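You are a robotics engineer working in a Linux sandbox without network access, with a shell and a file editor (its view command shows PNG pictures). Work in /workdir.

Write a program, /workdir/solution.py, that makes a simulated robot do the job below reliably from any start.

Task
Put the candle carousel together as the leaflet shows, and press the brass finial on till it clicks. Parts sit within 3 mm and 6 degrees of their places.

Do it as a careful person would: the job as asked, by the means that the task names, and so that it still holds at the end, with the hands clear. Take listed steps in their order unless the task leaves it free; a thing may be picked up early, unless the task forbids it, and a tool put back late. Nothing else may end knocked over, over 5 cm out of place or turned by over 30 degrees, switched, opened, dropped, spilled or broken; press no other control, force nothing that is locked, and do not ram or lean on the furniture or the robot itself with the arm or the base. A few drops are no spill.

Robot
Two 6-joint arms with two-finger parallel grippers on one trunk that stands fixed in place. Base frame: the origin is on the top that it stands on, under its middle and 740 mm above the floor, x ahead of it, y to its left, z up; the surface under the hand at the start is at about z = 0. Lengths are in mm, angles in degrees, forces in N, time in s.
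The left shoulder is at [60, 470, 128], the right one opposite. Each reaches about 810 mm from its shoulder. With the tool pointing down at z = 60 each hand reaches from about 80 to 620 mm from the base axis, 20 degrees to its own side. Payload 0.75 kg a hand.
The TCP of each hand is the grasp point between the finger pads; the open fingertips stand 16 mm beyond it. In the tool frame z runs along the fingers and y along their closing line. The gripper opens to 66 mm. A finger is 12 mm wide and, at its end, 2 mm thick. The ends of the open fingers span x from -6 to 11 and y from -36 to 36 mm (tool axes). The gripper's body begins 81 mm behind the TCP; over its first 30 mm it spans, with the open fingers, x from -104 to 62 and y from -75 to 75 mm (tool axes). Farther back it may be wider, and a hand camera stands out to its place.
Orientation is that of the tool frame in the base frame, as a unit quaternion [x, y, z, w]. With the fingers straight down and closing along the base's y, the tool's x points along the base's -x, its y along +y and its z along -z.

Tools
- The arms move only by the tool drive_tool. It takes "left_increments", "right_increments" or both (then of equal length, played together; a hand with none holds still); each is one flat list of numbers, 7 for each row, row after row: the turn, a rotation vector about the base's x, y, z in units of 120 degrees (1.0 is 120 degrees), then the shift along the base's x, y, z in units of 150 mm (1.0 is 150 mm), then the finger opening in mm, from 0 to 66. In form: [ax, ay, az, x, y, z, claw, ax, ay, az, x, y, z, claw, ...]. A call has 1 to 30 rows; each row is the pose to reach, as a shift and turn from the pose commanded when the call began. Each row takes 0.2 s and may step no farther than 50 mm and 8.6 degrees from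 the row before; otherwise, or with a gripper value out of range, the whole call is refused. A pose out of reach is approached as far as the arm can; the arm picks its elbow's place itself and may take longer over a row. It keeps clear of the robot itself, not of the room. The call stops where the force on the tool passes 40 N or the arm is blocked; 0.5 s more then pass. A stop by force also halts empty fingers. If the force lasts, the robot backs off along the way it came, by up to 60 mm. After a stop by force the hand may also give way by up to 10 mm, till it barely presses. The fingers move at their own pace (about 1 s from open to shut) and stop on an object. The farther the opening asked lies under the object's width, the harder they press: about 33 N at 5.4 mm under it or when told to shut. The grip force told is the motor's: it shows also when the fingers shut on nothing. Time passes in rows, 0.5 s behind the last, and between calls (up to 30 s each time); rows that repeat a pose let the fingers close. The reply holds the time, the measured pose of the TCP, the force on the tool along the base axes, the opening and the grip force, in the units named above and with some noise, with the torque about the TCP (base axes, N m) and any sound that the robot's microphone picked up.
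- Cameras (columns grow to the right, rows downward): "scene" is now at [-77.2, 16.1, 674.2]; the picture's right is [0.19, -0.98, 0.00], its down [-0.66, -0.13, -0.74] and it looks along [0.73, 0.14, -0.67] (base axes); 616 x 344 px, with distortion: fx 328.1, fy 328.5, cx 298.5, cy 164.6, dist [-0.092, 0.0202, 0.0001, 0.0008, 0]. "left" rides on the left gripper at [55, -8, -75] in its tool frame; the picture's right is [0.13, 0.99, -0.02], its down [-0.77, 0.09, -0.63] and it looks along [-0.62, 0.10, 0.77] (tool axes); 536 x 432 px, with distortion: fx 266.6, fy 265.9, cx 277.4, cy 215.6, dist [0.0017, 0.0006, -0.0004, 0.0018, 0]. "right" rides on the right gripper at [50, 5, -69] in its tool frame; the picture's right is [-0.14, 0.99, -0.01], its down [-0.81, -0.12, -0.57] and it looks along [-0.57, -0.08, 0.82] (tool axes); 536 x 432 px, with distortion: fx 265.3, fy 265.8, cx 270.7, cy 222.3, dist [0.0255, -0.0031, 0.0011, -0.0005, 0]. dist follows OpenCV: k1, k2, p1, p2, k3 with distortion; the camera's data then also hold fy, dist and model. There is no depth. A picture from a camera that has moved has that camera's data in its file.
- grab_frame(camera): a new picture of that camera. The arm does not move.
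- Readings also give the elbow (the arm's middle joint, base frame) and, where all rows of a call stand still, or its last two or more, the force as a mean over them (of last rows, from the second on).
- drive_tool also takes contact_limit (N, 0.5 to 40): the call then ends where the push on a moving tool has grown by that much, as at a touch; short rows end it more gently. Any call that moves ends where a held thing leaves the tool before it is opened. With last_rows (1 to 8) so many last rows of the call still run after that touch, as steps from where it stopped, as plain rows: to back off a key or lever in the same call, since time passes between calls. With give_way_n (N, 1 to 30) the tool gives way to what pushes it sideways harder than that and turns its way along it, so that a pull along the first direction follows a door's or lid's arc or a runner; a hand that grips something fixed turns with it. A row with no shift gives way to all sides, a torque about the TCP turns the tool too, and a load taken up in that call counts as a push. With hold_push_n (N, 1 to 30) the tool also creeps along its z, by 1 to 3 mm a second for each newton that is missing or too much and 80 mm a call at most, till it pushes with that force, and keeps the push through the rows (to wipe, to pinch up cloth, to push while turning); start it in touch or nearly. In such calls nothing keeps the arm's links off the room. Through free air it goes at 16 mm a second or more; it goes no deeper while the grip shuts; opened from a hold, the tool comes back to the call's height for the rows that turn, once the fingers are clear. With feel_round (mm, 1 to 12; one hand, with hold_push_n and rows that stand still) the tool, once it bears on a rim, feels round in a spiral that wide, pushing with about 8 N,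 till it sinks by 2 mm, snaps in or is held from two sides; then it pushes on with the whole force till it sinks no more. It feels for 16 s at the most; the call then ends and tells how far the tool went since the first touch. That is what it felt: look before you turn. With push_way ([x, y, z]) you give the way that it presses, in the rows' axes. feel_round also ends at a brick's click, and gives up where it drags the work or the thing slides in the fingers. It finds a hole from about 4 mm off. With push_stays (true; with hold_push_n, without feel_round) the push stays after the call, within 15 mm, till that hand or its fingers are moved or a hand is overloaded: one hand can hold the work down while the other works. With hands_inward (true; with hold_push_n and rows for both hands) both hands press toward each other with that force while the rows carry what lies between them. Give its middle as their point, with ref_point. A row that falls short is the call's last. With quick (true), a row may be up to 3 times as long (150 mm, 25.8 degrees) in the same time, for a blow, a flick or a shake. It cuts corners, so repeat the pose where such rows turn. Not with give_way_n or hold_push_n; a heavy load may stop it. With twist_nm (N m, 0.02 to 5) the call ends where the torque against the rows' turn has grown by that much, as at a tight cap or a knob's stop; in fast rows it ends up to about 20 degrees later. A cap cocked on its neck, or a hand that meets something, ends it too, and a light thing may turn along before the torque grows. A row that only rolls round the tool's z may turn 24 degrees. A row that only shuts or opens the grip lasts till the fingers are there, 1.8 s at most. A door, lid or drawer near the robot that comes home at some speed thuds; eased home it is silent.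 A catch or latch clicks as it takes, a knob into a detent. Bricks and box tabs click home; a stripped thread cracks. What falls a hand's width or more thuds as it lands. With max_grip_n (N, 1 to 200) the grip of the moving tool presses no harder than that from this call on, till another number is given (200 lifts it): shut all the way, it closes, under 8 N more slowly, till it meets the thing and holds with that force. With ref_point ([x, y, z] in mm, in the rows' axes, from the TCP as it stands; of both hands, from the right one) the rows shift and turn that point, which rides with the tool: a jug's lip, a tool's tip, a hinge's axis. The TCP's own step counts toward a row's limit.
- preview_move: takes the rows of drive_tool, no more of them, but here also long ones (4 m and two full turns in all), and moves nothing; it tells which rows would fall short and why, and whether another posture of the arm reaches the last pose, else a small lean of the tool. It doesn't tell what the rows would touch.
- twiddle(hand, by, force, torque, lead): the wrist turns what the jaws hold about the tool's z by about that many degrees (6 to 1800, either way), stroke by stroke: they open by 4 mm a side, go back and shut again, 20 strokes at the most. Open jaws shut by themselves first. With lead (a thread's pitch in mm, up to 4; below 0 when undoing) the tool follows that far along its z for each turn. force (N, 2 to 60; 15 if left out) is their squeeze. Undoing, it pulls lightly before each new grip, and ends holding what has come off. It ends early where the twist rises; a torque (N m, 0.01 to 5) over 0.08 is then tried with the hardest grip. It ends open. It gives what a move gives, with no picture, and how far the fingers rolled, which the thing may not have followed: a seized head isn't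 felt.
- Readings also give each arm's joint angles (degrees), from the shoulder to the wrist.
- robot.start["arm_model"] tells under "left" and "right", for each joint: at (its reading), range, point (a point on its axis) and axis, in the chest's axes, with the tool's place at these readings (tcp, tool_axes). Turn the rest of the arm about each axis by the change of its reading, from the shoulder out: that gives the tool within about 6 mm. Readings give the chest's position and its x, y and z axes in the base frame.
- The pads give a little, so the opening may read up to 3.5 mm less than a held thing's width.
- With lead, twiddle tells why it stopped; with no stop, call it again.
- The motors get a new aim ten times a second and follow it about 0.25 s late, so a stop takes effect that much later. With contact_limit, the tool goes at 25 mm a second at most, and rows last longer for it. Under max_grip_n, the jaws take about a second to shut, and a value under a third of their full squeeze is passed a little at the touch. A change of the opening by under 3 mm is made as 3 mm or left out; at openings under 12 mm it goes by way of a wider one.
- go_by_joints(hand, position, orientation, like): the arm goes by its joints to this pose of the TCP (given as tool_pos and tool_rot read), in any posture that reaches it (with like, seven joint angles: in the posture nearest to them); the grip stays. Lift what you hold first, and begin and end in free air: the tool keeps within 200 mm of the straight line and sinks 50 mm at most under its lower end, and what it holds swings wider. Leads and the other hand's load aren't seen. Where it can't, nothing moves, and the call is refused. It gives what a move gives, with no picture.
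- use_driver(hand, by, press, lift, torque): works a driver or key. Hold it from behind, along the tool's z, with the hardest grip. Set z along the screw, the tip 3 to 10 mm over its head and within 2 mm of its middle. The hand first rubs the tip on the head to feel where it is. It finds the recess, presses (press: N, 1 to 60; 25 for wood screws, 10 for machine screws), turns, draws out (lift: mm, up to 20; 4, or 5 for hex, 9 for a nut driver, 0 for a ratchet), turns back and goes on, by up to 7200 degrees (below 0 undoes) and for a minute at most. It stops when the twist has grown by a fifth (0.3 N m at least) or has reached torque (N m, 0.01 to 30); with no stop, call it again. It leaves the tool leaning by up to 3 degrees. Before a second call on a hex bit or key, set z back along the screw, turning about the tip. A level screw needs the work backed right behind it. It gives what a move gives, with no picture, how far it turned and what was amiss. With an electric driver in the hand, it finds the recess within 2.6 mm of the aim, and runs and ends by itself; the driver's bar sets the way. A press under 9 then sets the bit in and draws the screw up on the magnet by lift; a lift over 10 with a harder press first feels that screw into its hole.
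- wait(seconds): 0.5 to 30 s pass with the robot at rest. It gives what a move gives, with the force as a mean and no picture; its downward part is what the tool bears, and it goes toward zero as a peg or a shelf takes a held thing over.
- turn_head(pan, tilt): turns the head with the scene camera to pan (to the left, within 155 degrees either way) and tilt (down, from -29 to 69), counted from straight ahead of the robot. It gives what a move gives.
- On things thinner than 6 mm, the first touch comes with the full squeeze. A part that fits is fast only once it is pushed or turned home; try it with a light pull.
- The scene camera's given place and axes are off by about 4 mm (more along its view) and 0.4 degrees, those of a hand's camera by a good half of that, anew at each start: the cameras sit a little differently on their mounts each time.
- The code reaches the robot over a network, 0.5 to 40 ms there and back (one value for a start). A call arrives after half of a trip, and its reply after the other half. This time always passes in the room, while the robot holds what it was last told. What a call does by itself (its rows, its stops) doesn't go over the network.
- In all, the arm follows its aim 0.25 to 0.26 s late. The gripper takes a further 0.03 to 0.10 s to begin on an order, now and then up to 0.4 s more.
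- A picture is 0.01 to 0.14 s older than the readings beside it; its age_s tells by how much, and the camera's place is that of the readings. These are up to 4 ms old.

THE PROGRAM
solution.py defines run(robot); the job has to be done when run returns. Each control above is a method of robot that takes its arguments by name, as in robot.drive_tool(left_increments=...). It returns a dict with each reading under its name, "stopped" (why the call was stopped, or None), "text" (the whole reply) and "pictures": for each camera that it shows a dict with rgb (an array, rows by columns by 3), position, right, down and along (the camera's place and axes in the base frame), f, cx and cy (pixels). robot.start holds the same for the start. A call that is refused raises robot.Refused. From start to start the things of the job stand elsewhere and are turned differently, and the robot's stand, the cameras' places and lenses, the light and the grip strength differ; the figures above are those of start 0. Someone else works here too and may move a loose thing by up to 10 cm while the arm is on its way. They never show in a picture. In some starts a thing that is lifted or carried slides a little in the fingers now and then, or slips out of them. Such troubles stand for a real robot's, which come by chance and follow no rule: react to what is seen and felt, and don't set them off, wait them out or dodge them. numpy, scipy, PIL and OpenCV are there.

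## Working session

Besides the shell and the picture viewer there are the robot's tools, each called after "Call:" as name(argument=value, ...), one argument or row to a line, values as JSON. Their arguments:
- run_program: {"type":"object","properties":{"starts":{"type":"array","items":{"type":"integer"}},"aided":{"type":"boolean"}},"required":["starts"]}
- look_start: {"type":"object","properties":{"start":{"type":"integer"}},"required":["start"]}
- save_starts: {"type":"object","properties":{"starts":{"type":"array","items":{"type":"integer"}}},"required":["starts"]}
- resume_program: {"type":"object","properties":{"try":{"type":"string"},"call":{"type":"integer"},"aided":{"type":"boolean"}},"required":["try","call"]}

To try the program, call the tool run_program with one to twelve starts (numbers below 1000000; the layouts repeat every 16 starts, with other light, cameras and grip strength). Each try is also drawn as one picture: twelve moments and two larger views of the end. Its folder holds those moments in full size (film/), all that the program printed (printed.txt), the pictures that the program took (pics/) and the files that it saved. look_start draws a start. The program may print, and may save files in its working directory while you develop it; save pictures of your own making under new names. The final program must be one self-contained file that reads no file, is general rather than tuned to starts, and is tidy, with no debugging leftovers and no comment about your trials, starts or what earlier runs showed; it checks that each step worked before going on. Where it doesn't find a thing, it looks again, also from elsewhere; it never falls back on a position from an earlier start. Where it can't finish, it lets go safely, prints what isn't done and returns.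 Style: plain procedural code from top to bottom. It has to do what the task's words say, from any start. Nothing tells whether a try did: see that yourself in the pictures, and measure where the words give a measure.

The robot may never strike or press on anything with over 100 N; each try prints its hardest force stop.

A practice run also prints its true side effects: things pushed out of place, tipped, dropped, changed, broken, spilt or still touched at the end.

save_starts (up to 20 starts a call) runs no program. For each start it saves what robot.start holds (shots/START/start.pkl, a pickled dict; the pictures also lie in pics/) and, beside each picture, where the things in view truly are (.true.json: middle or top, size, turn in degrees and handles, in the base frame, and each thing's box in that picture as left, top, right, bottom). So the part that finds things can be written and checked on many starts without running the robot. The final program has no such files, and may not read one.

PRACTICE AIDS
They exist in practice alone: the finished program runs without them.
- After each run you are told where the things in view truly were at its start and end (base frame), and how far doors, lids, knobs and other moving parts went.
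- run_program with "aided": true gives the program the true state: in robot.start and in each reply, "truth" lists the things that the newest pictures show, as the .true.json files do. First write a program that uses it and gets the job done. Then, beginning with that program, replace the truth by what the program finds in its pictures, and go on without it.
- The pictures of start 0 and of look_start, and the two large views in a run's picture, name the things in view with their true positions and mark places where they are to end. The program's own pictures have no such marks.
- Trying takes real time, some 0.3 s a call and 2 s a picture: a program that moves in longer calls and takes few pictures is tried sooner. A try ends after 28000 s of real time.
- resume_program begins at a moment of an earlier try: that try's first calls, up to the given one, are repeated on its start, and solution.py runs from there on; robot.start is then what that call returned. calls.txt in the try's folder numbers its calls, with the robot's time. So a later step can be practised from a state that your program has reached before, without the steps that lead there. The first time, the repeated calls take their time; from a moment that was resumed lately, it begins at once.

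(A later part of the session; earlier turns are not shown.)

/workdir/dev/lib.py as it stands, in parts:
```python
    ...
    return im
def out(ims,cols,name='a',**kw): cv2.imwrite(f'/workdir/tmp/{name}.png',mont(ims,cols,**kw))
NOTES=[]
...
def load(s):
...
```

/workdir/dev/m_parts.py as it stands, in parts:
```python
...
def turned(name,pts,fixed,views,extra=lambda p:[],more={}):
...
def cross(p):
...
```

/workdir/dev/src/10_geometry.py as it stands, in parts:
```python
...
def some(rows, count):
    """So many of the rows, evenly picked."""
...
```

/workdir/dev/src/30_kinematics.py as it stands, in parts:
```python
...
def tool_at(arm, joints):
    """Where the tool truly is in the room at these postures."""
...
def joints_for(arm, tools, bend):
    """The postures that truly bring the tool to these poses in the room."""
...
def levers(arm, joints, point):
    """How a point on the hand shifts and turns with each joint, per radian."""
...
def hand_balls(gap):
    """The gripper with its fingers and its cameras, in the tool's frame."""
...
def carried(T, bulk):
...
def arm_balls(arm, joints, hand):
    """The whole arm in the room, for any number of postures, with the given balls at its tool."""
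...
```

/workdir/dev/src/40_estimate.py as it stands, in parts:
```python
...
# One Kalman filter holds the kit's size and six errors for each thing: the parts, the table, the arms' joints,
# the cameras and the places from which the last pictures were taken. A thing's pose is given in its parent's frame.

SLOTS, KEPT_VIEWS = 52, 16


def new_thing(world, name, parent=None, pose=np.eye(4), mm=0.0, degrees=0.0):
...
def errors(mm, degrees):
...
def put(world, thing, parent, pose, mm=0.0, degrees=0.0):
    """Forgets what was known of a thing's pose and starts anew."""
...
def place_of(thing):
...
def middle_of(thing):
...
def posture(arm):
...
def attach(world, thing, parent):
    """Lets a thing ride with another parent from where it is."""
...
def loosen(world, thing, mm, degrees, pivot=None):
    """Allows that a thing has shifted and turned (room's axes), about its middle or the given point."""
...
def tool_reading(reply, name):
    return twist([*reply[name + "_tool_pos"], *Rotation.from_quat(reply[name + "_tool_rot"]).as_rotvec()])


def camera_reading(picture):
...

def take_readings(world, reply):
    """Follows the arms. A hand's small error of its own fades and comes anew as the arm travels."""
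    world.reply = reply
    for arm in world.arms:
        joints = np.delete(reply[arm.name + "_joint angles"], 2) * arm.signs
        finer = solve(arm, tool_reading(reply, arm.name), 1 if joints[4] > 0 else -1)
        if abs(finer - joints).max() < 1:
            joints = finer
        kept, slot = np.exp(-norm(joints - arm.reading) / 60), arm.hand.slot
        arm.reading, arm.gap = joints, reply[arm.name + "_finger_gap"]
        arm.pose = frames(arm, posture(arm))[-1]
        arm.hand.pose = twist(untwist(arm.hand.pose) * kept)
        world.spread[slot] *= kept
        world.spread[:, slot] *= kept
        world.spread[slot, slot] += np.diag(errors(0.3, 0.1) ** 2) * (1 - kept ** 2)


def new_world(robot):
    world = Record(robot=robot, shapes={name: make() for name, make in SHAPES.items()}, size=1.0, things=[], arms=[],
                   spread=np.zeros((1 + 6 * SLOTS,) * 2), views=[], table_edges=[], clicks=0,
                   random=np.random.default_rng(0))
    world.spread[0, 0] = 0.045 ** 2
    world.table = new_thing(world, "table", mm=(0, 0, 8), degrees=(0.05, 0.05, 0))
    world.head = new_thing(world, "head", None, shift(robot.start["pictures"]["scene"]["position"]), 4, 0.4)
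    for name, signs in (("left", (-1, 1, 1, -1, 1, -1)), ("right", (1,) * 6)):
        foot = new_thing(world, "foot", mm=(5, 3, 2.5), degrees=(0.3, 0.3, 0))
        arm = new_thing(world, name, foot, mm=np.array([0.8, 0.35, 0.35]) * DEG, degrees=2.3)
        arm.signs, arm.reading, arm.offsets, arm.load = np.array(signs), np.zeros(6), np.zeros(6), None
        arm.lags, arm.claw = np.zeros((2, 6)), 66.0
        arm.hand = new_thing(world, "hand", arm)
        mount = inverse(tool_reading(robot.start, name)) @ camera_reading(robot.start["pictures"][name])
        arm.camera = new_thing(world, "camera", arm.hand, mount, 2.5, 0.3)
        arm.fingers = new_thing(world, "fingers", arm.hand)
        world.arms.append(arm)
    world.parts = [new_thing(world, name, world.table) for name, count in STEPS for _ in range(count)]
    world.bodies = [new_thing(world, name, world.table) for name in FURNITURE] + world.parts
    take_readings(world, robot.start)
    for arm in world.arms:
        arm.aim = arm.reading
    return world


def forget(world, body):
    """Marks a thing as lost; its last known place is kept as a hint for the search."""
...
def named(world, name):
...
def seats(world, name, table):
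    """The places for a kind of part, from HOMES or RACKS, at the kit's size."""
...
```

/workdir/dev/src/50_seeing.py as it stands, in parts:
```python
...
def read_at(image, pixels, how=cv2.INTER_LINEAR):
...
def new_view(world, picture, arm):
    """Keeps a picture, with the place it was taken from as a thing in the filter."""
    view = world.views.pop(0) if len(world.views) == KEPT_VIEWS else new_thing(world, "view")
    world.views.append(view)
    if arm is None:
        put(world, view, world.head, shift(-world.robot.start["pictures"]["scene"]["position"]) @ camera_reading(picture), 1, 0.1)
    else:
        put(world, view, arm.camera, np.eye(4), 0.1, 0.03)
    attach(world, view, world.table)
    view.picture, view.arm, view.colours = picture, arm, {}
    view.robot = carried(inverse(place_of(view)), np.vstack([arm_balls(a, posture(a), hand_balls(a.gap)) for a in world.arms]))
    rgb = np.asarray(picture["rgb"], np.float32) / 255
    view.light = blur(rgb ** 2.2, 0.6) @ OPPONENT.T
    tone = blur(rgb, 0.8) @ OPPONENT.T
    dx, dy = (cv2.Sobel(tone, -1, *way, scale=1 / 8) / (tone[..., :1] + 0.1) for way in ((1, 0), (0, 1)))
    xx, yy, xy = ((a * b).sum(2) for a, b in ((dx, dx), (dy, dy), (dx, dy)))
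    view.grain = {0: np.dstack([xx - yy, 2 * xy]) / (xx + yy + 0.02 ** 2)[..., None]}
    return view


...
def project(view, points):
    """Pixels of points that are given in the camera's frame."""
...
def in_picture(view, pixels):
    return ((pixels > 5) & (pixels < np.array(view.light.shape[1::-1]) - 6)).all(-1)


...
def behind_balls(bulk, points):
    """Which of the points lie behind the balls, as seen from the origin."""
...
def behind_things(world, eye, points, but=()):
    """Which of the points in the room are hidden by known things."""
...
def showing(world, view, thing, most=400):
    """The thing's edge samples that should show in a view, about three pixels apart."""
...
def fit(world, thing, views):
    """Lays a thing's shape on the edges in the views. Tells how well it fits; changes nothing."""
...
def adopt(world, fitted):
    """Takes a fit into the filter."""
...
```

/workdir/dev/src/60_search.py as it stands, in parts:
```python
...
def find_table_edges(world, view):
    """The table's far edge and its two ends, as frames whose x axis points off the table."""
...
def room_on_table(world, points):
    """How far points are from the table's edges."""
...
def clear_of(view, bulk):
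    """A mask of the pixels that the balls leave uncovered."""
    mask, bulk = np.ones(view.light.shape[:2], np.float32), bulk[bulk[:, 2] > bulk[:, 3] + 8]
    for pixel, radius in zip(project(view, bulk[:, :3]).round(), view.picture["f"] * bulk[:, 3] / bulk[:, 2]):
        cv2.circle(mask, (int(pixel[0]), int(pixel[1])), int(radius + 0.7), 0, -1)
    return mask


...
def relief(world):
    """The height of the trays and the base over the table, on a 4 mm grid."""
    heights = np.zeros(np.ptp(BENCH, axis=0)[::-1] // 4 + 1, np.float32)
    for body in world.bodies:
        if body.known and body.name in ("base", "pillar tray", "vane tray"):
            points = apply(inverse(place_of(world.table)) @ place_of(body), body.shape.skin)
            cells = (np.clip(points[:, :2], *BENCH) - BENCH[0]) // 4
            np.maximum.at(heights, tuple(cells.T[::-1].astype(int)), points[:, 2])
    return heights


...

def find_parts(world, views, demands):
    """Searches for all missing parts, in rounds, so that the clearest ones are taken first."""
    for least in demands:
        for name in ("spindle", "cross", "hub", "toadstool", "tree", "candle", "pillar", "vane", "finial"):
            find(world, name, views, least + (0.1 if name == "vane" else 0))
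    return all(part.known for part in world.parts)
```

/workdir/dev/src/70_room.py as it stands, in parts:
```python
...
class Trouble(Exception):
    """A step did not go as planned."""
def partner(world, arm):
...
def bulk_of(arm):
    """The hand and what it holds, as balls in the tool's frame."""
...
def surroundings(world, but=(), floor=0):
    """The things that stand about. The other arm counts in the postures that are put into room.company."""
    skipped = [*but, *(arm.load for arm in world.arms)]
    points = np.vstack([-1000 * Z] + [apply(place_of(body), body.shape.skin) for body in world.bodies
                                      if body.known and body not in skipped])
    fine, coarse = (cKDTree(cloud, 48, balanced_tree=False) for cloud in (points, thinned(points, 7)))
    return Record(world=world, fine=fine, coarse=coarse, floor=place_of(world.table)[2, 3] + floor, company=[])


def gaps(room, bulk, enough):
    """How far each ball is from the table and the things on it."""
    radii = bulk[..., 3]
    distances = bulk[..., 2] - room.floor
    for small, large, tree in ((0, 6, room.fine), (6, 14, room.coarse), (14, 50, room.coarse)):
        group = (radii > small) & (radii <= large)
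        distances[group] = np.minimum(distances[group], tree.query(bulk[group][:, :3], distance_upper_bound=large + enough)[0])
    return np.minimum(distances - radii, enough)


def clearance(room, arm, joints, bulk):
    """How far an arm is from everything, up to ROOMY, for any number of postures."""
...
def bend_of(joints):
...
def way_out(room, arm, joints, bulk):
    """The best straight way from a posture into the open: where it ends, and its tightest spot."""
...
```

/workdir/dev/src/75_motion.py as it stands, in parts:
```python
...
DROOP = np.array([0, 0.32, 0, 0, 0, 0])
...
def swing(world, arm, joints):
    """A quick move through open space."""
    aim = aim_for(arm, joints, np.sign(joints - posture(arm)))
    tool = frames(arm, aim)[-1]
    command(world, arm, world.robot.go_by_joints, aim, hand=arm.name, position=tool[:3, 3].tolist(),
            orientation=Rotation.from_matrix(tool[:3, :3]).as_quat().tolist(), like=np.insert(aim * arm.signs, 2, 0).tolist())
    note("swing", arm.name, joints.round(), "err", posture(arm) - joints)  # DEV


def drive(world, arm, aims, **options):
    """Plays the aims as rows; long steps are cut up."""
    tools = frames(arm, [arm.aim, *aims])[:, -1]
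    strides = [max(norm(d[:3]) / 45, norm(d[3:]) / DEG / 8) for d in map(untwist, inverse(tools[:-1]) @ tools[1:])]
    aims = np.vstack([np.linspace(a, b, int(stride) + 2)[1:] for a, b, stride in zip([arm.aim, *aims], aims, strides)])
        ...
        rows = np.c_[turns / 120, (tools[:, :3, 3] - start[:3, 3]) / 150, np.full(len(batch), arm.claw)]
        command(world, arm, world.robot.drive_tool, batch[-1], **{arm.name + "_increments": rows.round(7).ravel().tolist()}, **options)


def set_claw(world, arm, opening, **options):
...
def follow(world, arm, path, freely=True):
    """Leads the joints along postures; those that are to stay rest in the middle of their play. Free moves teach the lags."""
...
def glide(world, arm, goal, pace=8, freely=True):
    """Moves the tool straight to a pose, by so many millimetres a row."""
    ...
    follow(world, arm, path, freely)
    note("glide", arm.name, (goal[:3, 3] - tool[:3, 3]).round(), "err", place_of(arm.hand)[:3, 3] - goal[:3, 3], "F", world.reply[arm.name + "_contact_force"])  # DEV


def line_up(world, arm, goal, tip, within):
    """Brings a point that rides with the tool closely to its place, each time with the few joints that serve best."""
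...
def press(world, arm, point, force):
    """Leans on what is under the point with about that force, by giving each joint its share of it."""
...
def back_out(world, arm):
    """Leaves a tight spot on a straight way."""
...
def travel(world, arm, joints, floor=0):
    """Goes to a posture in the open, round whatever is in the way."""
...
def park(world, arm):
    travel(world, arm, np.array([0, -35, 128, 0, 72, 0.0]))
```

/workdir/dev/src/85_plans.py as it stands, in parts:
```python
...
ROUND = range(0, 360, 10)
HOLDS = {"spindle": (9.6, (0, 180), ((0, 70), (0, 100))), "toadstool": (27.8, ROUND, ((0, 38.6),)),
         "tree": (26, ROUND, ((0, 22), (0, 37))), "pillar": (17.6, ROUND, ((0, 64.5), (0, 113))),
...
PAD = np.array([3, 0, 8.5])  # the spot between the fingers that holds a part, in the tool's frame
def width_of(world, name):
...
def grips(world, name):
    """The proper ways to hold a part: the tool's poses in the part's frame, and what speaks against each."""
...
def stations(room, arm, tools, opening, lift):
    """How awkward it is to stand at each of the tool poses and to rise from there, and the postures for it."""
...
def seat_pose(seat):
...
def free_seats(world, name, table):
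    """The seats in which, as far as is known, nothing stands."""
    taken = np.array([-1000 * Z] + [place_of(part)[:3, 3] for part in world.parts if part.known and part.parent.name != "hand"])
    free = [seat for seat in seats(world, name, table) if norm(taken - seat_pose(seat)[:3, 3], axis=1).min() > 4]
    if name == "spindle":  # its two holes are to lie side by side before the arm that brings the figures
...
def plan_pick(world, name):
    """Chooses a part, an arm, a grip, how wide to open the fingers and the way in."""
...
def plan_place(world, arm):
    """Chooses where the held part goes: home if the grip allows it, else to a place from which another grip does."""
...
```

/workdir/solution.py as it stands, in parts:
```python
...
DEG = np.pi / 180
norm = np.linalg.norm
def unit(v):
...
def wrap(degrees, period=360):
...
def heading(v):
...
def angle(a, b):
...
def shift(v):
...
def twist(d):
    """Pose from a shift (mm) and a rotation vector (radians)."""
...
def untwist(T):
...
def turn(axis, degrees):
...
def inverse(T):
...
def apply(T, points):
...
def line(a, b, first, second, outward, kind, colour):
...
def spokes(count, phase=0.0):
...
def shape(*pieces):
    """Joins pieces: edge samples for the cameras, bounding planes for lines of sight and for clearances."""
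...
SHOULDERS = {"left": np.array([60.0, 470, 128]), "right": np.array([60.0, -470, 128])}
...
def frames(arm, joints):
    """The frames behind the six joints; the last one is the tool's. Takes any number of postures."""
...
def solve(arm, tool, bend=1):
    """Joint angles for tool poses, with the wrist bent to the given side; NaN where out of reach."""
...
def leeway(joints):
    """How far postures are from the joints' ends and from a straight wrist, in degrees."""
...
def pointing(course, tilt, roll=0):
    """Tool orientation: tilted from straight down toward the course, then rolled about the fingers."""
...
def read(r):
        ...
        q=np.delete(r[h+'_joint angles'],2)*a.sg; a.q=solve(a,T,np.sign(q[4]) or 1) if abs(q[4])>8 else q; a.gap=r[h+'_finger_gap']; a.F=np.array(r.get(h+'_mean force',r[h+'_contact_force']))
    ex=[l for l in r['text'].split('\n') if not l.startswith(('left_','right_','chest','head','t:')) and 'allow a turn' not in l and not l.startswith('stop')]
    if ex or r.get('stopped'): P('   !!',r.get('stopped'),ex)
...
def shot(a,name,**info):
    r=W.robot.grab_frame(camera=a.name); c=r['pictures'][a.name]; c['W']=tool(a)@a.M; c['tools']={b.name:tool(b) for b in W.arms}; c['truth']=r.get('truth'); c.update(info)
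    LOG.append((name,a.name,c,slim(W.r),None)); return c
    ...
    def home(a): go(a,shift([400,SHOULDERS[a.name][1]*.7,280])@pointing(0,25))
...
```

```bash
cd /workdir; cat > dev/src/80_looking.py <<'EOF'
# ---------------------------------------------------------------- looking

def take_view(world, arm):
    """A new picture from a hand's camera, or from the head's if no arm is given."""
    camera = arm.name if arm else "scene"
    view = new_view(world, world.robot.grab_frame(camera=camera)["pictures"][camera], arm)
    if arm and arm.gap > 65 and not arm.fingers.known:
        arm.fingers.known = track(world, arm.fingers, [view], 0.5)
    return view


def track(world, thing, views, least=0.33):
    """Refines a thing's pose from the views, if it shows in them about where it is thought to be."""
    fitted = fit(world, thing, views)
    found = fitted.quality * fitted.count / (fitted.count + 8) > least
    before = place_of(thing)  # DEV
    if found:
        adopt(world, fitted)
    note("track", thing.name, found, fitted.quality, fitted.count, untwist(inverse(before) @ place_of(thing)) / errors(1, 1))  # DEV
    return found


def viewpoint(world, room, arm, points, wants, distance, liking, screen=None):
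    """The posture from which an arm's camera sees most of what is wanted, and how well it sees each point.

    liking rates places for the camera; the screen is more balls that will be in the way."""
    random, count = world.random, 5000
    targets = points[random.choice(len(points), count, p=wants / wants.sum())]
    tools = pointing(heading(targets - SHOULDERS[arm.name]) + random.uniform(-70, 70, count),
                     random.uniform(-10, 75, count), random.normal(0, 60, count))
    sights = unit(random.uniform((-0.4, -0.4, 1), (0.4, 0.3, 1), (count, 3))) * random.uniform(1, 1.6, (count, 1)) * distance
    tools[:, :3, 3] = targets - (tools @ arm.camera.pose @ shift(sights))[:, :3, 3]
    joints = joints_for(arm, tools, 1)
    joints = np.vstack([posture(arm), joints[leeway(joints) > 6]])
    cameras = tool_at(arm, joints) @ arm.camera.pose
    local = apply(inverse(cameras), points)
    pixels = project(arm.lens, local)
    seen = read_at(clear_of(arm.lens, carried(inverse(arm.camera.pose), bulk_of(arm))), pixels)
    seen *= in_picture(arm.lens, pixels) * np.minimum(1, distance / norm(local, axis=2)) ** 1.5
    likes = liking(cameras[:, :3, 3]) * (1 - abs(joints - joints[0]).max(1) / 900) * np.where(np.arange(len(joints)), 1, 1.15)
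    order = np.argsort(-likes * (seen @ wants))[:500]
    best = Record(merit=0)
    for i in order[clearance(room, arm, joints[order], bulk_of(arm)) >= ROOMY - 1][:40]:
        eye = cameras[i, :3, 3]
        if likes[i] * seen[i] @ wants > best.merit:
            seen[i] *= ~behind_things(world, eye, points + 3 * unit(eye - points), [a.load for a in world.arms])
            if screen is not None:
                seen[i] *= ~behind_balls(screen - [*eye, 0], points - eye)
            best = max(best, Record(merit=likes[i] * seen[i] @ wants, joints=joints[i], seen=seen[i]), key=lambda view: view.merit)
    return best


def look_over_table(world, count, hints=()):
    """Pictures of the table from the head and from so many places of the hands, above all round the hints."""
    spots = np.array(list(product(range(250, 800, 35), range(-600, 601, 35), [20.0])))
    spots = spots[room_on_table(world, spots) > 0]
    wants = np.where(spots[:, 0] > 330, 1, 0.3) + sum(8 * np.exp(-(norm(spots - hint, axis=1) / 130) ** 2) for hint in hints)
    for arm in world.arms:
        park(world, arm)
    views, eyes = [take_view(world, None)], [0 * Z]
    floor = max([0] + [part.shape.corners[:, 2].max() for part in world.parts if not part.known])
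    for _ in range(count):
        room, options = surroundings(world, floor=floor), []
        for arm in world.arms:
            room.company = [posture(partner(world, arm))]
            options.append(viewpoint(world, room, arm, spots, wants, 250, lambda places: np.tanh(
                norm(places[:, None] - eyes, axis=2).min(1) / 70)))
        best = int(options[1].merit > options[0].merit)
        if options[best].merit > 0:
            travel(world, world.arms[best], options[best].joints, floor)
            views.append(take_view(world, world.arms[best]))
            eyes.append(place_of(views[-1])[:3, 3])
            wants *= 1 - 0.6 * options[best].seen
            for body in world.bodies[:3]:
                if body.known:
                    track(world, body, views[-1:], 0.38)
    return views


def calibrate(world):
    """Finds the furniture from the head, then learns each arm's errors from how its camera sees the base."""
    base = world.bodies[0]
    for arm in world.arms:
        park(world, arm)
    take_readings(world, world.robot.turn_head(pan=world.random.uniform(-3, 3), tilt=50))
    scene = take_view(world, None)
    if not all([find(world, name, [scene], 0.25) for name in ("base", "leaflet")]):
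        raise Trouble("the base or the leaflet was not found")
    find_table_edges(world, scene)
    for arm in world.arms:
        rim, eyes = apply(place_of(base), spokes(24) * 100 + Z * 30), [0 * Z]
        for _ in range(3):
            view = viewpoint(world, surroundings(world, floor=180), arm, rim, np.ones(len(rim)), 270, lambda places: np.tanh(
                norm(places[:, None] - eyes, axis=2).min(1) / 120))
            if not view.merit:
                raise Trouble("the base is out of sight")
            travel(world, arm, view.joints, 180)
            if not track(world, base, [take_view(world, arm)], 0.42):
                raise Trouble("the base is not where it was seen")
            eyes.append(place_of(arm.camera)[:3, 3])
        park(world, arm)
    if not track(world, base, [take_view(world, None)], 0.33):
        raise Trouble("the base has moved")


def best_views(world, thing, views):
    return sorted(views, key=lambda view: -len(showing(world, view, thing)))[:4]


def still_there(world, body, views):
    """False only if the views show the thing's place well, and not the thing."""
    fitted = fit(world, body, best_views(world, body, views))
    note("still", body.name, fitted.quality, fitted.count)  # DEV
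    if fitted.quality > 0.33:
        adopt(world, fitted)
    return fitted.count < 50 or fitted.quality > (0.4 if body.name == "base" else 0.27)


def find_base_again(world, views):
    """The base has been moved, with all that is on it."""
    base, riders = world.bodies[0], [part for part in world.parts if part.seat]
    before = base.pose
    for body in (base, *riders):
        body.known = False
    found = find(world, "base", views, 0.35)
    quarters = round(heading((inverse(base.pose) @ before)[:3, 0]) / 90)
    put(world, base, world.table, base.pose @ turn(Z, 90 * quarters) if found else before, (3, 3, 0), (0, 0, 2))
    for body in (base, *riders):
        body.known = True
    if not (found and track(world, base, best_views(world, base, views))):
        raise Trouble("the base was not found")


def settle(world, part):
    """Counts a part as fitted if it is in one of its seats."""
    for seat in free_seats(world, part.name, HOMES):
        off = inverse(seat_pose(seat)) @ place_of(part)
        yaw = heading(off[:3, 0])
        skew = wrap(yaw, {"vane": 360, "cross": 90}.get(part.name, 1e-6))
        carrier_fitted = seat.carrier.name == "base" or seat.carrier.seat
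        if norm(off[:3, 3]) < 15: note("settle", part.name, off[:3, 3], angle(off[:3, 2], Z), skew)  # DEV
        if carrier_fitted and norm(off[:3, 3]) < 2.2 and angle(off[:3, 2], Z) < 5 and abs(skew) < 9:
            part.seat = seat
            put(world, part, seat.carrier, seat.pose @ turn(Z, yaw), 0.3, (1, 1, 3))
            return True
    return False


def survey(world, count, hints=()):
    """Looks the table over, checks what is known, and searches for the rest."""
    unsettle(world)
    views = look_over_table(world, count, hints)
    if not still_there(world, world.bodies[0], views):
        find_base_again(world, views)
    for body in world.bodies[1:]:
        if body.known and body.name != "leaflet" and body.parent.name != "hand" and not still_there(world, body, views):
            forget(world, body)
    for name in ("pillar tray", "vane tray"):
        find(world, name, views, 0.25)
    for least in (0.55, 0.5, 0.45):
        for name in ("spindle", "cross", "hub", "toadstool", "tree", "candle", "pillar", "vane", "finial"):
            find(world, name, views, least + (0.1 if name == "vane" else 0))
    for part in world.parts:
        if part.known and not part.seat and part.parent.name != "hand" and settle(world, part):
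            track(world, part, best_views(world, part, views))
    snapshot(world, "survey", views)  # DEV


def unsettle(world):
    """Allows that the base has been pushed a little, and that the spindle and the hub have rocked and turned."""
    loosen(world, world.bodies[0], (1.5, 1.5, 0), (0, 0, 1))
    for part in named(world, "spindle") + named(world, "hub"):
        if part.seat:
            loosen(world, part, (0.1, 0.1, 0.05), (0.5, 0.5, 3), place_of(part)[:3, 3])


def track_carousel(world, views):
    """Finds the base, the spindle and the hub anew after they may have been touched."""
    unsettle(world)
    if not track(world, world.bodies[0], views, 0.38):
        raise Trouble("the base is not where it was")
    for part in named(world, "spindle") + named(world, "hub") + named(world, "vane"):
        if part.seat:
            track(world, part, views)


def track_load(world, arm, views):
    """Finds how the held part lies in the fingers; it may have slid, or swung square to the pads."""
    part = arm.load
    spot = apply(inverse(part.pose), PAD)
    across = part.pose[:3, 1] * np.sign(part.pose[1, 1]) if part.name in ("vane", "cross") else unit(Y - part.pose[:3, 2] * part.pose[1, 2])
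    swing = unit(np.cross(across, Y)) * angle(across, Y) * DEG
    poses = [shift(PAD) @ twist([0, 0, 0, *(swing * share)]) @ shift(-PAD) @ part.pose
             for share in np.linspace(0, 1, int(norm(swing) / DEG / 8) + 1)]

    def quality(trial):
        pose, mm = trial
        put(world, part, arm.hand, pose)
        loosen(world, part, mm, 2 * mm, apply(place_of(part), spot))
        return fit(world, part, views).quality - 0.01 * mm

    quality(max(product(poses, (1.5, 5)), key=quality))
    if not track(world, part, views):
        put(world, part, arm.hand, poses[0], 2, 4)
        return False
    return True


def watch(world, arm, postures, points):
    """Brings the other hand's camera to where it sees the points from the side, clear of the arm's postures."""
    room, tool = surroundings(world), tool_at(arm, postures[-1])
    room.company = [posture(arm), *postures]
    middle = points.mean(0)
    own = unit(middle - apply(tool, arm.camera.pose[:3, 3]))

    def liking(places):
        sights = unit(middle - places)
        return (0.2 + norm(np.cross(sights, own), axis=1)) * np.exp(-((sights[:, 2] + 0.55) / 0.6) ** 2)

    view = viewpoint(world, room, partner(world, arm), points, np.ones(len(points)), 170, liking, carried(tool, hand_balls(arm.gap)))
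    if not view.merit:
        raise Trouble("the other hand finds no place to watch from")
    travel(world, partner(world, arm), view.joints)


EOF
cat > dev/src/90_task.py <<'EOF'
# ---------------------------------------------------------------- the steps of the job

def raised(pose, height):
    return shift(Z * height) @ pose


def make_way(world, arm, postures):
    """Parks the other arm if it is near any of the postures."""
    room, other = surroundings(world, world.bodies, floor=-500), partner(world, arm)
    room.company = [posture(other)]
    if clearance(room, arm, np.array(postures), FIST).min() < ROOMY:
        park(world, other)


def fetch(world, name):
    """Takes up a part of that name."""
    pick = plan_pick(world, name)
    arm, part, planned = pick.arm, pick.part, place_of(pick.part)
    note("PICK", name, arm.name, planned[:3, 3].round(), pick.cost, pick.joints.round(), "tilt", angle(pick.grip[:3, 2], -Z), apply(pick.grip, PAD), pick.opening, pick.gate.tightest, pick.gate.free)  # DEV
    tool, spot = planned @ pick.grip, apply(pick.grip, PAD)
    make_way(world, arm, [pick.gate.joints, pick.joints])
    back_out(world, arm)
    set_claw(world, arm, pick.opening)
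    travel(world, arm, pick.gate.joints)
    part.setbacks += 1
    for doubt in (3, 1):
        loosen(world, part, doubt, doubt)
        if not track(world, part, [take_view(world, arm)]) and doubt > 1:
            snapshot(world, "lost", world.views[-1:], part)  # DEV
            forget(world, part)
            raise Trouble(f"the {name} is not where it was")
        snapshot(world, "pick", world.views[-1:], part)  # DEV
        if norm(apply(place_of(part), spot) - apply(planned, spot)) > 9 or angle(place_of(part)[:3, 2], planned[:3, 2]) > 12:
            return
        goal = shift(apply(place_of(part), spot) - apply(planned, spot)) @ tool
        if doubt > 1:
            glide(world, arm, shift(6 * unit(place_of(arm.hand)[:3, 3] - goal[:3, 3]) + 2 * Z) @ goal)
    glide(world, arm, goal, 4)
    line_up(world, arm, goal, PAD, 0.8)
    set_claw(world, arm, 0, max_grip_n=25)
    note("gap", arm.gap, width_of(world, name))  # DEV
    if arm.gap < width_of(world, name) / 2:
        set_claw(world, arm, pick.opening)
        forget(world, part)
        raise Trouble(f"the fingers missed the {name}")
    attach(world, part, arm.hand)
    arm.load, arm.held_gap, part.seat, part.misses = part, arm.gap, None, 0
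    glide(world, arm, raised(place_of(arm.hand), 22), 4, freely=False)
    back_out(world, arm)


def release(world, arm, carrier):
    part, arm.load = arm.load, None
    attach(world, part, carrier)
    loosen(world, part, 1.5, 3)
    set_claw(world, arm, arm.gap + 14)
    back_out(world, arm)
    return part


def look_at_work(world, arm, seat):
    """Measures the held part and its seat with both hands' cameras."""
    views = [take_view(world, each) for each in world.arms]
    if seat.home:
        track_carousel(world, views)
    else:
        loosen(world, seat.carrier, (2, 2, 0), (0, 0, 1))
        track(world, seat.carrier, views, 0.3)
    found = track_load(world, arm, views)
    snapshot(world, "work", views, arm.load)  # DEV
    if not found:
        raise Trouble(f"the {arm.load.name} is not seen in the hand")


def tool_for(arm, seat, height):
    """The tool's pose that holds the part so high over its seat."""
    return seat_pose(seat) @ shift(Z * height) @ inverse(arm.load.pose)


def height_over(seat, part):
    return (inverse(seat_pose(seat)) @ place_of(part))[2, 3]


def enter(world, arm, seat, mouth):
    """Lines the part up just over the mouth of its seat, and dips it in by the shoulder alone, which keeps it on its line."""
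    part = arm.load
    for offset in (0 * Z, 0 * Z, *spokes(4) * 0.8):
        if abs(height_over(seat, part) - mouth - 5) > 2:
            glide(world, arm, tool_for(arm, seat, mouth + 5), 4)
        look_at_work(world, arm, seat)
        joints = joints_for(arm, shift(offset) @ tool_for(arm, seat, mouth - 0.5), bend_of(posture(arm)))
        if not np.isfinite(joints).all():
            break
        upward = np.eye(6)[1] / levers(arm, joints, place_of(part)[:3, 3])[2, 1] / DEG
        line_up(world, arm, tool_at(arm, joints + 4.5 * upward), part.pose[:3, 3], 0.3)
        for depth in (4, 5.5):
            follow(world, arm, posture(arm) - np.outer((0.5, 1), upward * (height_over(seat, part) - mouth + depth)), freely=False)
            note("enter", offset, (inverse(seat_pose(seat)) @ place_of(part))[:3, 3] - Z * mouth, "F", world.reply[arm.name + "_contact_force"])  # DEV
            if height_over(seat, part) < mouth - 3:
                look_at_work(world, arm, seat)
                note("entered", (inverse(seat_pose(seat)) @ place_of(part))[:3, 3] - Z * mouth, angle(seat_pose(seat)[:3, 2], place_of(part)[:3, 2]))  # DEV
                if height_over(seat, part) < mouth - 2:
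                    return
                break
        glide(world, arm, raised(place_of(arm.hand), 6), 3, freely=False)
    raise Trouble(f"the {part.name} did not go into its seat")


def sink(world, arm, seat, height):
    """Slides the part down its seat's axis to that height."""
    tool = place_of(arm.hand)
    glide(world, arm, shift(seat_pose(seat)[:3, 2] * (height - height_over(seat, arm.load))) @ tool, 4, freely=False)


def insert(world, arm, seat):
    """Puts the held part into its seat and pushes it home."""
    part = arm.load
    hover = joints_for(arm, tool_for(arm, seat, seat.depth + 5), bend_of(seat.joints))
    points = apply(seat_pose(seat) @ shift(Z * (seat.depth + 5)), np.vstack([some(part.shape.skin, 30), spokes(30) * 9]))
    watch(world, arm, [seat.gate.joints, seat.joints, hover], points)
    if seat.home:
        track_carousel(world, [take_view(world, partner(world, arm))])
    travel(world, arm, seat.gate.joints)
    look_at_work(world, arm, seat)
    glide(world, arm, tool_for(arm, seat, seat.depth + 12))
    enter(world, arm, seat, seat.depth)
    if part.name == "cross":
        enter(world, arm, seat, 12 * world.size)
    sink(world, arm, seat, -1.5)
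    for force in (8, 14, 20, 26, 32) if part.name == "finial" else (3, 6, 10):
        note("sunk", (inverse(seat_pose(seat)) @ place_of(part))[:3, 3], "F", world.reply[arm.name + "_contact_force"])  # DEV
        if world.clicks if part.name == "finial" else height_over(seat, part) < 0.7:
            break
        press(world, arm, place_of(part)[:3, 3], -force * Z)
    follow(world, arm, posture(arm), freely=False)


def deliver(world, arm):
    """Puts the held part in its place, or else lays it down for a better grip."""
    part = arm.load
    track_load(world, arm, [take_view(world, arm)])
    snapshot(world, "held", world.views[-1:], part)  # DEV
    seat = plan_place(world, arm)
    note("PLACE", part.name, seat.carrier.name, seat_pose(seat)[:3, 3].round(), seat.cost, seat.joints.round(), seat.gate.tightest, seat.gate.free)  # DEV
    part.misses += 1
    world.clicks = 0
    if seat.depth:
        insert(world, arm, seat)
    else:
        make_way(world, arm, [seat.gate.joints, seat.joints])
        travel(world, arm, seat.gate.joints)
        glide(world, arm, tool_for(arm, seat, 12))
        sink(world, arm, seat, 0.5)
    release(world, arm, seat.carrier if seat.home else world.table)
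    views = [take_view(world, each) for each in (world.arms if seat.depth else [arm])]
    if seat.home:
        track_carousel(world, views)
    found = track(world, part, views)
    snapshot(world, "placed", views, part)  # DEV
    if not found:
        forget(world, part)
        raise Trouble(f"the {part.name} is not where it was put")
    if seat.home and settle(world, part):
        track(world, part, views)
    note("PLACED", part.name, bool(part.seat))  # DEV


def turn_rotor(world, rotor, degrees):
    """Turns the hub by as much of that angle as an arm can, with open fingers astride one of its vanes."""
    vanes = [part for part in named(world, "vane") if part.seat]
    held, centre, options = grips(world, "vane"), shift(place_of(rotor)[:3, 3]), []
    spots = shift(apply(held.tools, PAD))
    tools = np.vstack([spots @ shift(Z * 2) @ turn(Z, skew) @ inverse(spots) @ held.tools for skew in (0, -15, 15, -30, 30)])
    tools = tools[apply(tools, PAD)[:, 0] > 20]
    room, fixed = surroundings(world), surroundings(world, vanes)
    for share, arm, vane in product((1, 0.5), world.arms, vanes):
        sweep = centre @ turn(Z, np.linspace(0, degrees * share + np.sign(degrees) * 6, 9)) @ inverse(centre)
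        costs, joints = stations(room, arm, place_of(vane) @ tools, 30, 20)
        ends, _ = stations(fixed, arm, sweep[-1] @ place_of(vane) @ tools, 30, 20)
        options += [Record(cost=costs[i] + ends[i] + 6 / share, arm=arm, vane=vane, grip=tools[i], joints=joints[i], sweep=sweep)
                    for i in np.nonzero(np.isfinite(costs + ends))[0]]
    for option in sorted(options, key=lambda option: option.cost):
        arm, gate = option.arm, way_out(room, option.arm, option.joints, hand_balls(30))
        path = joints_for(arm, option.sweep @ tool_at(arm, option.joints), bend_of(option.joints))
        if gate.tightest > 2 and leeway(path).min() > 1 and abs(np.diff(path, axis=0)).max() < 25:
            note("TURN", degrees, arm.name, option.cost)  # DEV
            make_way(world, arm, [gate.joints, *path])
            set_claw(world, arm, 30)
            travel(world, arm, gate.joints)
            glide(world, arm, place_of(option.vane) @ option.grip)
            line_up(world, arm, place_of(option.vane) @ option.grip, PAD, 1.5)
            follow(world, arm, np.linspace(path[:-1], path[1:], 3)[1:].swapaxes(0, 1).reshape(-1, 6))
            rotor.pose = rotor.pose @ turn(Z, heading(option.sweep[-1][:3, 0]) - np.sign(degrees) * 6)
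            loosen(world, rotor, 0, (0, 0, 6))
            glide(world, arm, raised(place_of(arm.hand), 20))
            back_out(world, arm)
            track_carousel(world, [take_view(world, arm)])
            snapshot(world, "turned", world.views[-1:], rotor)  # DEV
            return
    raise Trouble("no arm can turn the hub")


def next_step(world):
    """Does the next thing that is needed. False once every part is in its place."""
    for arm in world.arms:
        if arm.load:
            deliver(world, arm)
            return True
    name = next((part.name for part in world.parts if not part.seat), None)
    if name is None:
        return False
    wanted = [part for part in named(world, name) if not part.seat]
    if not any(part.known for part in wanted):
        survey(world, 6, [middle_of(part) * [1, 1, 0] for part in wanted if part.setbacks])
        return True
    if name == "vane" and len(wanted) < 6:
        hub = named(world, "hub")[0]
        toward = heading(SHOULDERS["left"] - middle_of(hub))
        degrees = min((wrap(toward - heading(seat_pose(seat)[:3, 0])) for seat in free_seats(world, name, HOMES)), key=abs)
        if abs(degrees) > 20:
            turn_rotor(world, hub, degrees)
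            return True
    fetch(world, name)
    return True


def run(robot):
    robot = watched(robot)  # DEV
    for attempt in range(4):
        world = new_world(robot, attempt)
        try:
            calibrate(world)
            survey(world, 10)
            break
        except Trouble as trouble:
            print(trouble)
    troubles = 0
    for _ in range(120):
        try:
            checkpoint(world)  # DEV
            if not next_step(world):
                break
        except Trouble as trouble:
            print(trouble)
            note("TROUBLE", trouble)  # DEV
            troubles += 1
            if troubles > 3:
                break
    print("not fitted:", [part.name for part in world.parts if not part.seat])
EOF
python3 - <<'EOF'
p='/workdir/dev/src/40_estimate.py'; s=open(p).read()
s=s.replace("def new_world(robot):","def new_world(robot, seed):").replace("default_rng(0)","default_rng(seed)")
s=s.replace('''    world.head = new_thing(world, "head", None, shift(robot.start["pictures"]["scene"]["position"]), 4, 0.4)
''','''    world.head = new_thing(world, "head", None, shift(HEAD), 4, 0.4)
    reply = robot.wait(seconds=0.5)
''')
s=s.replace('''        mount = inverse(tool_reading(robot.start, name)) @ camera_reading(robot.start["pictures"][name])
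''','''        arm.lens = Record(picture=robot.grab_frame(camera=name)["pictures"][name])
        mount = inverse(tool_reading(reply, name)) @ camera_reading(arm.lens.picture)
''')
s=s.replace("take_readings(world, robot.start)","take_readings(world, reply)").replace("SLOTS, KEPT_VIEWS = 52, 16","SLOTS, KEPT_VIEWS = 52, 16\nHEAD = np.array([-77.0, 0, 674])")
open(p,'w').write(s)
p='/workdir/dev/src/50_seeing.py'; s=open(p).read()
s=s.replace('shift(-world.robot.start["pictures"]["scene"]["position"])','shift(-HEAD)').replace("np.array(view.light.shape[1::-1])",'np.array(view.picture["rgb"].shape[1::-1])')
open(p,'w').write(s)
p='/workdir/dev/src/60_search.py'; s=open(p).read()
s=s.replace("view.light.shape[:2]",'view.picture["rgb"].shape[:2]'); s=s[:s.index("def find_parts")]
open(p,'w').write(s)
p='/workdir/dev/src/75_motion.py'; s=open(p).read()
s=s.replace("np.array([0, -35, 128, 0, 72, 0.0]))","solve(arm, shift(SHOULDERS[arm.name] + [270, 0, 160]) @ pointing(0, 20)))")
open(p,'w').write(s)
p='/workdir/dev/src/85_plans.py'; s=open(p).read()
s=s.replace('''    taken = np.array([-1000 * Z] + [place_of(part)[:3, 3] for part in world.parts if part.known and part.parent.name != "hand"])''','''    taken = np.array([-1000 * Z] + [place_of(part)[:3, 3] for part in world.parts
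                                    if (part.seat if table is HOMES else part.known and part.parent.name != "hand")])''')
open(p,'w').write(s)
EOF
cat > dev/head.py <<'EOF'


# ---- dev aids
import pickle,time,sys
np.set_printoptions(precision=2,suppress=True,linewidth=250)
DEV=Record(log=None,calls=0,pics=0,t=0,snaps=0,motion=[],replies=None,t0=time.time(),steps=0)
def note(*a):
    if DEV.log is None: DEV.log=open('log.txt','w')
    if a[0]=='motion': DEV.motion.append(a[1:]); return
    print(f'#{DEV.calls}',*[f'{x:.2f}' if isinstance(x,(float,np.floating)) else x for x in a],file=DEV.log,flush=True)
def watched(robot):
    DEV.replies=open('replies.pkl','wb')
    def wrap_(name):
        def call(**kw):
            DEV.calls+=1
            try: r=getattr(robot,name)(**kw)
            except robot.Refused as e: pickle.dump((name,kw,str(e)),DEV.replies); raise
            DEV.t=r.get('t',DEV.t)
            ex=[l for l in r.get('text','').split('\n') if l and not l.startswith(('left_','right_','chest','head','t:')) and 'allow a turn' not in l]
            if ex and name!='grab_frame': note('  text',ex)
            slim=dict(r); slim['pictures']={k:{a:b for a,b in p.items() if a!='rgb'} for k,p in r.get('pictures',{}).items()}; slim.pop('truth',None)
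            pickle.dump((name,kw,slim),DEV.replies); DEV.replies.flush(); return r
        return call
    return Record(start=robot.start,Refused=robot.Refused,**{n:wrap_(n) for n in('drive_tool','go_by_joints','grab_frame','wait','turn_head')})
def snapshot(world,tag,views,part=None):
    ims=[]
    for view in views:
        im=np.ascontiguousarray(view.picture['rgb'][...,::-1]); H,W=im.shape[:2]; mid=np.array([W/2,H/2]); k=.75; size=(400,320)
        if part is not None:
            Q=apply(inverse(place_of(view)),(middle_of(part)+place_of(part)[:3,3])/2); mid=project(view,Q); k=min(4,320/(2*(part.shape.radius*.8+20)*view.picture['f']/max(Q[2],30))); size=(320,320)
        if view.arm is not None: k=-k
        A=np.array([[k,0,size[0]/2-k*mid[0]],[0,k,size[1]/2-k*mid[1]]]); im=cv2.warpAffine(im,A,size,flags=cv2.INTER_CUBIC)
        for t in [b for b in world.bodies if b.known and b.name!='leaflet' and (part is None or norm(middle_of(b)-middle_of(part))<b.shape.radius+part.shape.radius+10)]:
            for p in project(view,apply(inverse(place_of(view))@place_of(t),t.shape.point[showing(world,view,t,200)])):
                cv2.circle(im,tuple(((A@np.r_[p,1])*16).round().astype(int).tolist()),8,(0,255,0) if t is part or part is None and t.name not in FURNITURE else (255,120,0),-1,cv2.LINE_AA,4)
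        cv2.putText(im,f'{DEV.calls} {tag}',(3,14),0,.5,(0,255,255),1); ims.append(im)
    if len(ims)>4: ims+=[ims[0]*0]*(-len(ims)%4); im=np.vstack([np.hstack(ims[i:i+4]) for i in range(0,len(ims),4)])
    else: im=np.hstack(ims)
    with open('snaps.pkl','ab') as f: pickle.dump((DEV.calls,tag,part and part.name,cv2.imencode('.jpg',im,[1,88])[1].tobytes()),f)
def checkpoint(world):
    DEV.steps+=1
    note('=== step',DEV.steps,'t',DEV.t,'real',round(time.time()-DEV.t0),'cpu',round(time.process_time()),'size',world.size*100,'seated',sum(bool(p.seat) for p in world.parts),'unknown',[b.name for b in world.bodies if not b.known])
    pickle.dump(DEV.motion,open('motion.pkl','wb'))
    if DEV.steps>LIMIT: raise Trouble('limit')
LIMIT=999
EOF
cat > dev/mk.sh <<'EOF'
#!/bin/bash
# mk.sh [extra python]: dev build ;  mk.sh final: stripped build
cd /workdir
if [ "$1" = final ]; then cat dev/src/*.py | grep -v '# DEV$' > solution.py; else cat dev/src/*.py dev/head.py > solution.py; echo "$1" >> solution.py; fi
python3 -c "import ast;ast.parse(open('solution.py').read())"; wc -l solution.py
EOF
chmod +x dev/mk.sh; bash dev/mk.sh "LIMIT=8"
cat > tmp/t_dry.py <<'EOF'
# dry run against a fake robot (no real pictures) to catch plain bugs
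import sys,os,pickle; os.chdir('/workdir/tmp'); exec(open('/workdir/solution.py').read())
d=pickle.load(open('/workdir/runs/008_start0/log.pkl','rb')); st=dict(d['start']); pics=dict(st['pictures'],scene=d['log'][0][2])
def rep(**k): return dict(st,pictures={},stopped=None,text='')
def setp(h,T,like):
    a=Record(name=h); sg=np.array((-1,1,1,-1,1,-1) if h=='left' else (1,)*6); q=solve(a,T,1 if like[5]>0 else -1); AIM[h]=T
    q=q+DROOP*3; T=frames(a,q)[-1]
    st[h+'_tool_pos']=T[:3,3]; st[h+'_tool_rot']=Rotation.from_matrix(T[:3,:3]).as_quat(); st[h+'_joint angles']=np.insert(q*sg,2,0)
AIM={h:tool_reading(st,h) for h in SHOULDERS}
def go(hand,position,orientation,like): setp(hand,twist([*position,*Rotation.from_quat(orientation).as_rotvec()]),like); return rep()
def drv(**k):
    for h in SHOULDERS:
        if h+'_increments' in k:
            r=np.array(k[h+'_increments'][-7:]); T=twist([0,0,0,*r[:3]*120*DEG])@AIM[h]; T[:3,3]=AIM[h][:3,3]+r[3:6]*150; setp(h,T,st[h+'_joint angles']); st[h+'_finger_gap']=r[6] or 30
    return rep()
R=Record(start=st,Refused=KeyError,wait=rep,turn_head=rep,go_by_joints=go,drive_tool=drv,grab_frame=lambda camera:dict(pictures={camera:pics[camera]}))
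o=pickle.load(open('/workdir/tmp/world0.pkl','rb'))
def track(w,t,v,least=0): return True
def still_there(*a): return True
def find(w,name,v,l):
    for b,c in zip(w.bodies,o.bodies):
        if b.name==name and not b.known: b.pose,b.known=c.pose,True
    return True
def height_over(s,p): return -1
def settle(w,part):
    s=min(free_seats(w,part.name,HOMES),key=lambda s:norm(seat_pose(s)[:3,3]-place_of(part)[:3,3])); part.seat=s; put(w,part,s.carrier,s.pose); return True
LIMIT=60
run(R)
EOF
time timeout 550 python3 tmp/t_dry.py; grep -c . tmp/log.txt; tail -3 tmp/log.txt
```

```text
1946 solution.py
the base is out of sight
the base is out of sight
the base is out of sight
the base is out of sight
not fitted: []
4
#5 swing right [  0. -29. 108.   0.  81.   0.] err [-0.15 -0.1   0.08  0.25 -0.31 -0.22]
#22 === step 1 t 0.00 real 2 cpu 5 size 100.00 seated 0 unknown ['pillar tray', 'vane tray', 'spindle', 'toadstool', 'tree', 'pillar', 'pillar', 'pillar', 'pillar', 'candle', 'candle', 'candle', 'candle', 'cross', 'hub', 'vane', 'vane', 'vane', 'vane', 'vane', 'vane', 'finial']
#23 === step 2 t 0.00 real 3 cpu 7 size 100.00 seated 20 unknown []
real	0m3.845s
user	0m6.551s
sys	0m0.238s
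```

```bash
cd /workdir; ls dev/src; wc -l dev/src/* | tail -1
python3 - <<'EOF'
import sys; sys.path.insert(0,'/workdir/dev')
from lib import *
a=Record(name='left',parent=Record(pose=np.eye(4))); B=arm_balls(a,np.array([0,-29,108,0,81,0.]),hand_balls(66)); i=np.argmin(B[:,2]-B[:,3]); print('lowest ball',i,len(B),B[i])
p='/workdir/dev/src/70_room.py'; s=open(p).read()
s=s.replace('''    """The things that stand about. The other arm counts in the postures that are put into room.company."""''','''    """The things that stand about; unknown ones may reach up to the floor. Postures of the other arm go into room.company."""''')
s=s.replace("floor=place_of(world.table)[2, 3] + floor, company=[])","floor=floor, company=[])")
s=s.replace("    distances = bulk[..., 2] - room.floor\n","    distances = bulk[..., 2] - place_of(room.world.table)[2, 3] - room.floor * (bulk[..., 0] > 220)\n")
open(p,'w').write(s)
p='/workdir/tmp/t_dry.py'; s=open(p).read()
s=s.replace("def settle(w,part):\n","def settle(w,part):\n    if part.parent is w.table: return False\n")
open(p,'w').write(s)
EOF
bash dev/mk.sh "LIMIT=8"; export OMP_NUM_THREADS=1 OPENBLAS_NUM_THREADS=1; time timeout 550 python3 tmp/t_dry.py; grep -c . tmp/log.txt; grep -E "step|PICK|PLACE|TURN|TROUBLE" tmp/log.txt | tail -8 | cut -c1-200
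```

```text
10_geometry.py
20_shapes.py
25_parts.py
30_kinematics.py
40_estimate.py
50_seeing.py
60_search.py
70_room.py
75_motion.py
80_looking.py
85_plans.py
90_task.py
 1900 total
lowest ball 171 187 [ 39.66 470.   185.33  45.  ]
1946 solution.py
the base is out of sight
no grip reaches the vane
no grip reaches the vane
no grip reaches the vane
no grip reaches the vane
not fitted: ['vane', 'finial']
545
#921 === step 44 t 0.00 real 76 cpu 77 size 100.00 seated 18 unknown []
#921 TROUBLE no grip reaches the vane
#921 === step 45 t 0.00 real 76 cpu 77 size 100.00 seated 18 unknown []
#921 TROUBLE no grip reaches the vane
#921 === step 46 t 0.00 real 76 cpu 77 size 100.00 seated 18 unknown []
#921 TROUBLE no grip reaches the vane
#921 === step 47 t 0.00 real 77 cpu 77 size 100.00 seated 18 unknown []
#921 TROUBLE no grip reaches the vane
real	1m17.056s
user	1m17.022s
sys	0m0.492s
```

```bash
cd /workdir; python3 - <<'EOF'
p='/workdir/dev/src/80_looking.py'; s=open(p).read()
s=s.replace("joints[leeway(joints) > 6]])","joints[(leeway(joints) > 6) & (tools[:, 2, 3] > room.floor + ROOMY + 10)]])")
open(p,'w').write(s)
EOF
bash dev/mk.sh "LIMIT=10"
```

```text
1946 solution.py
```

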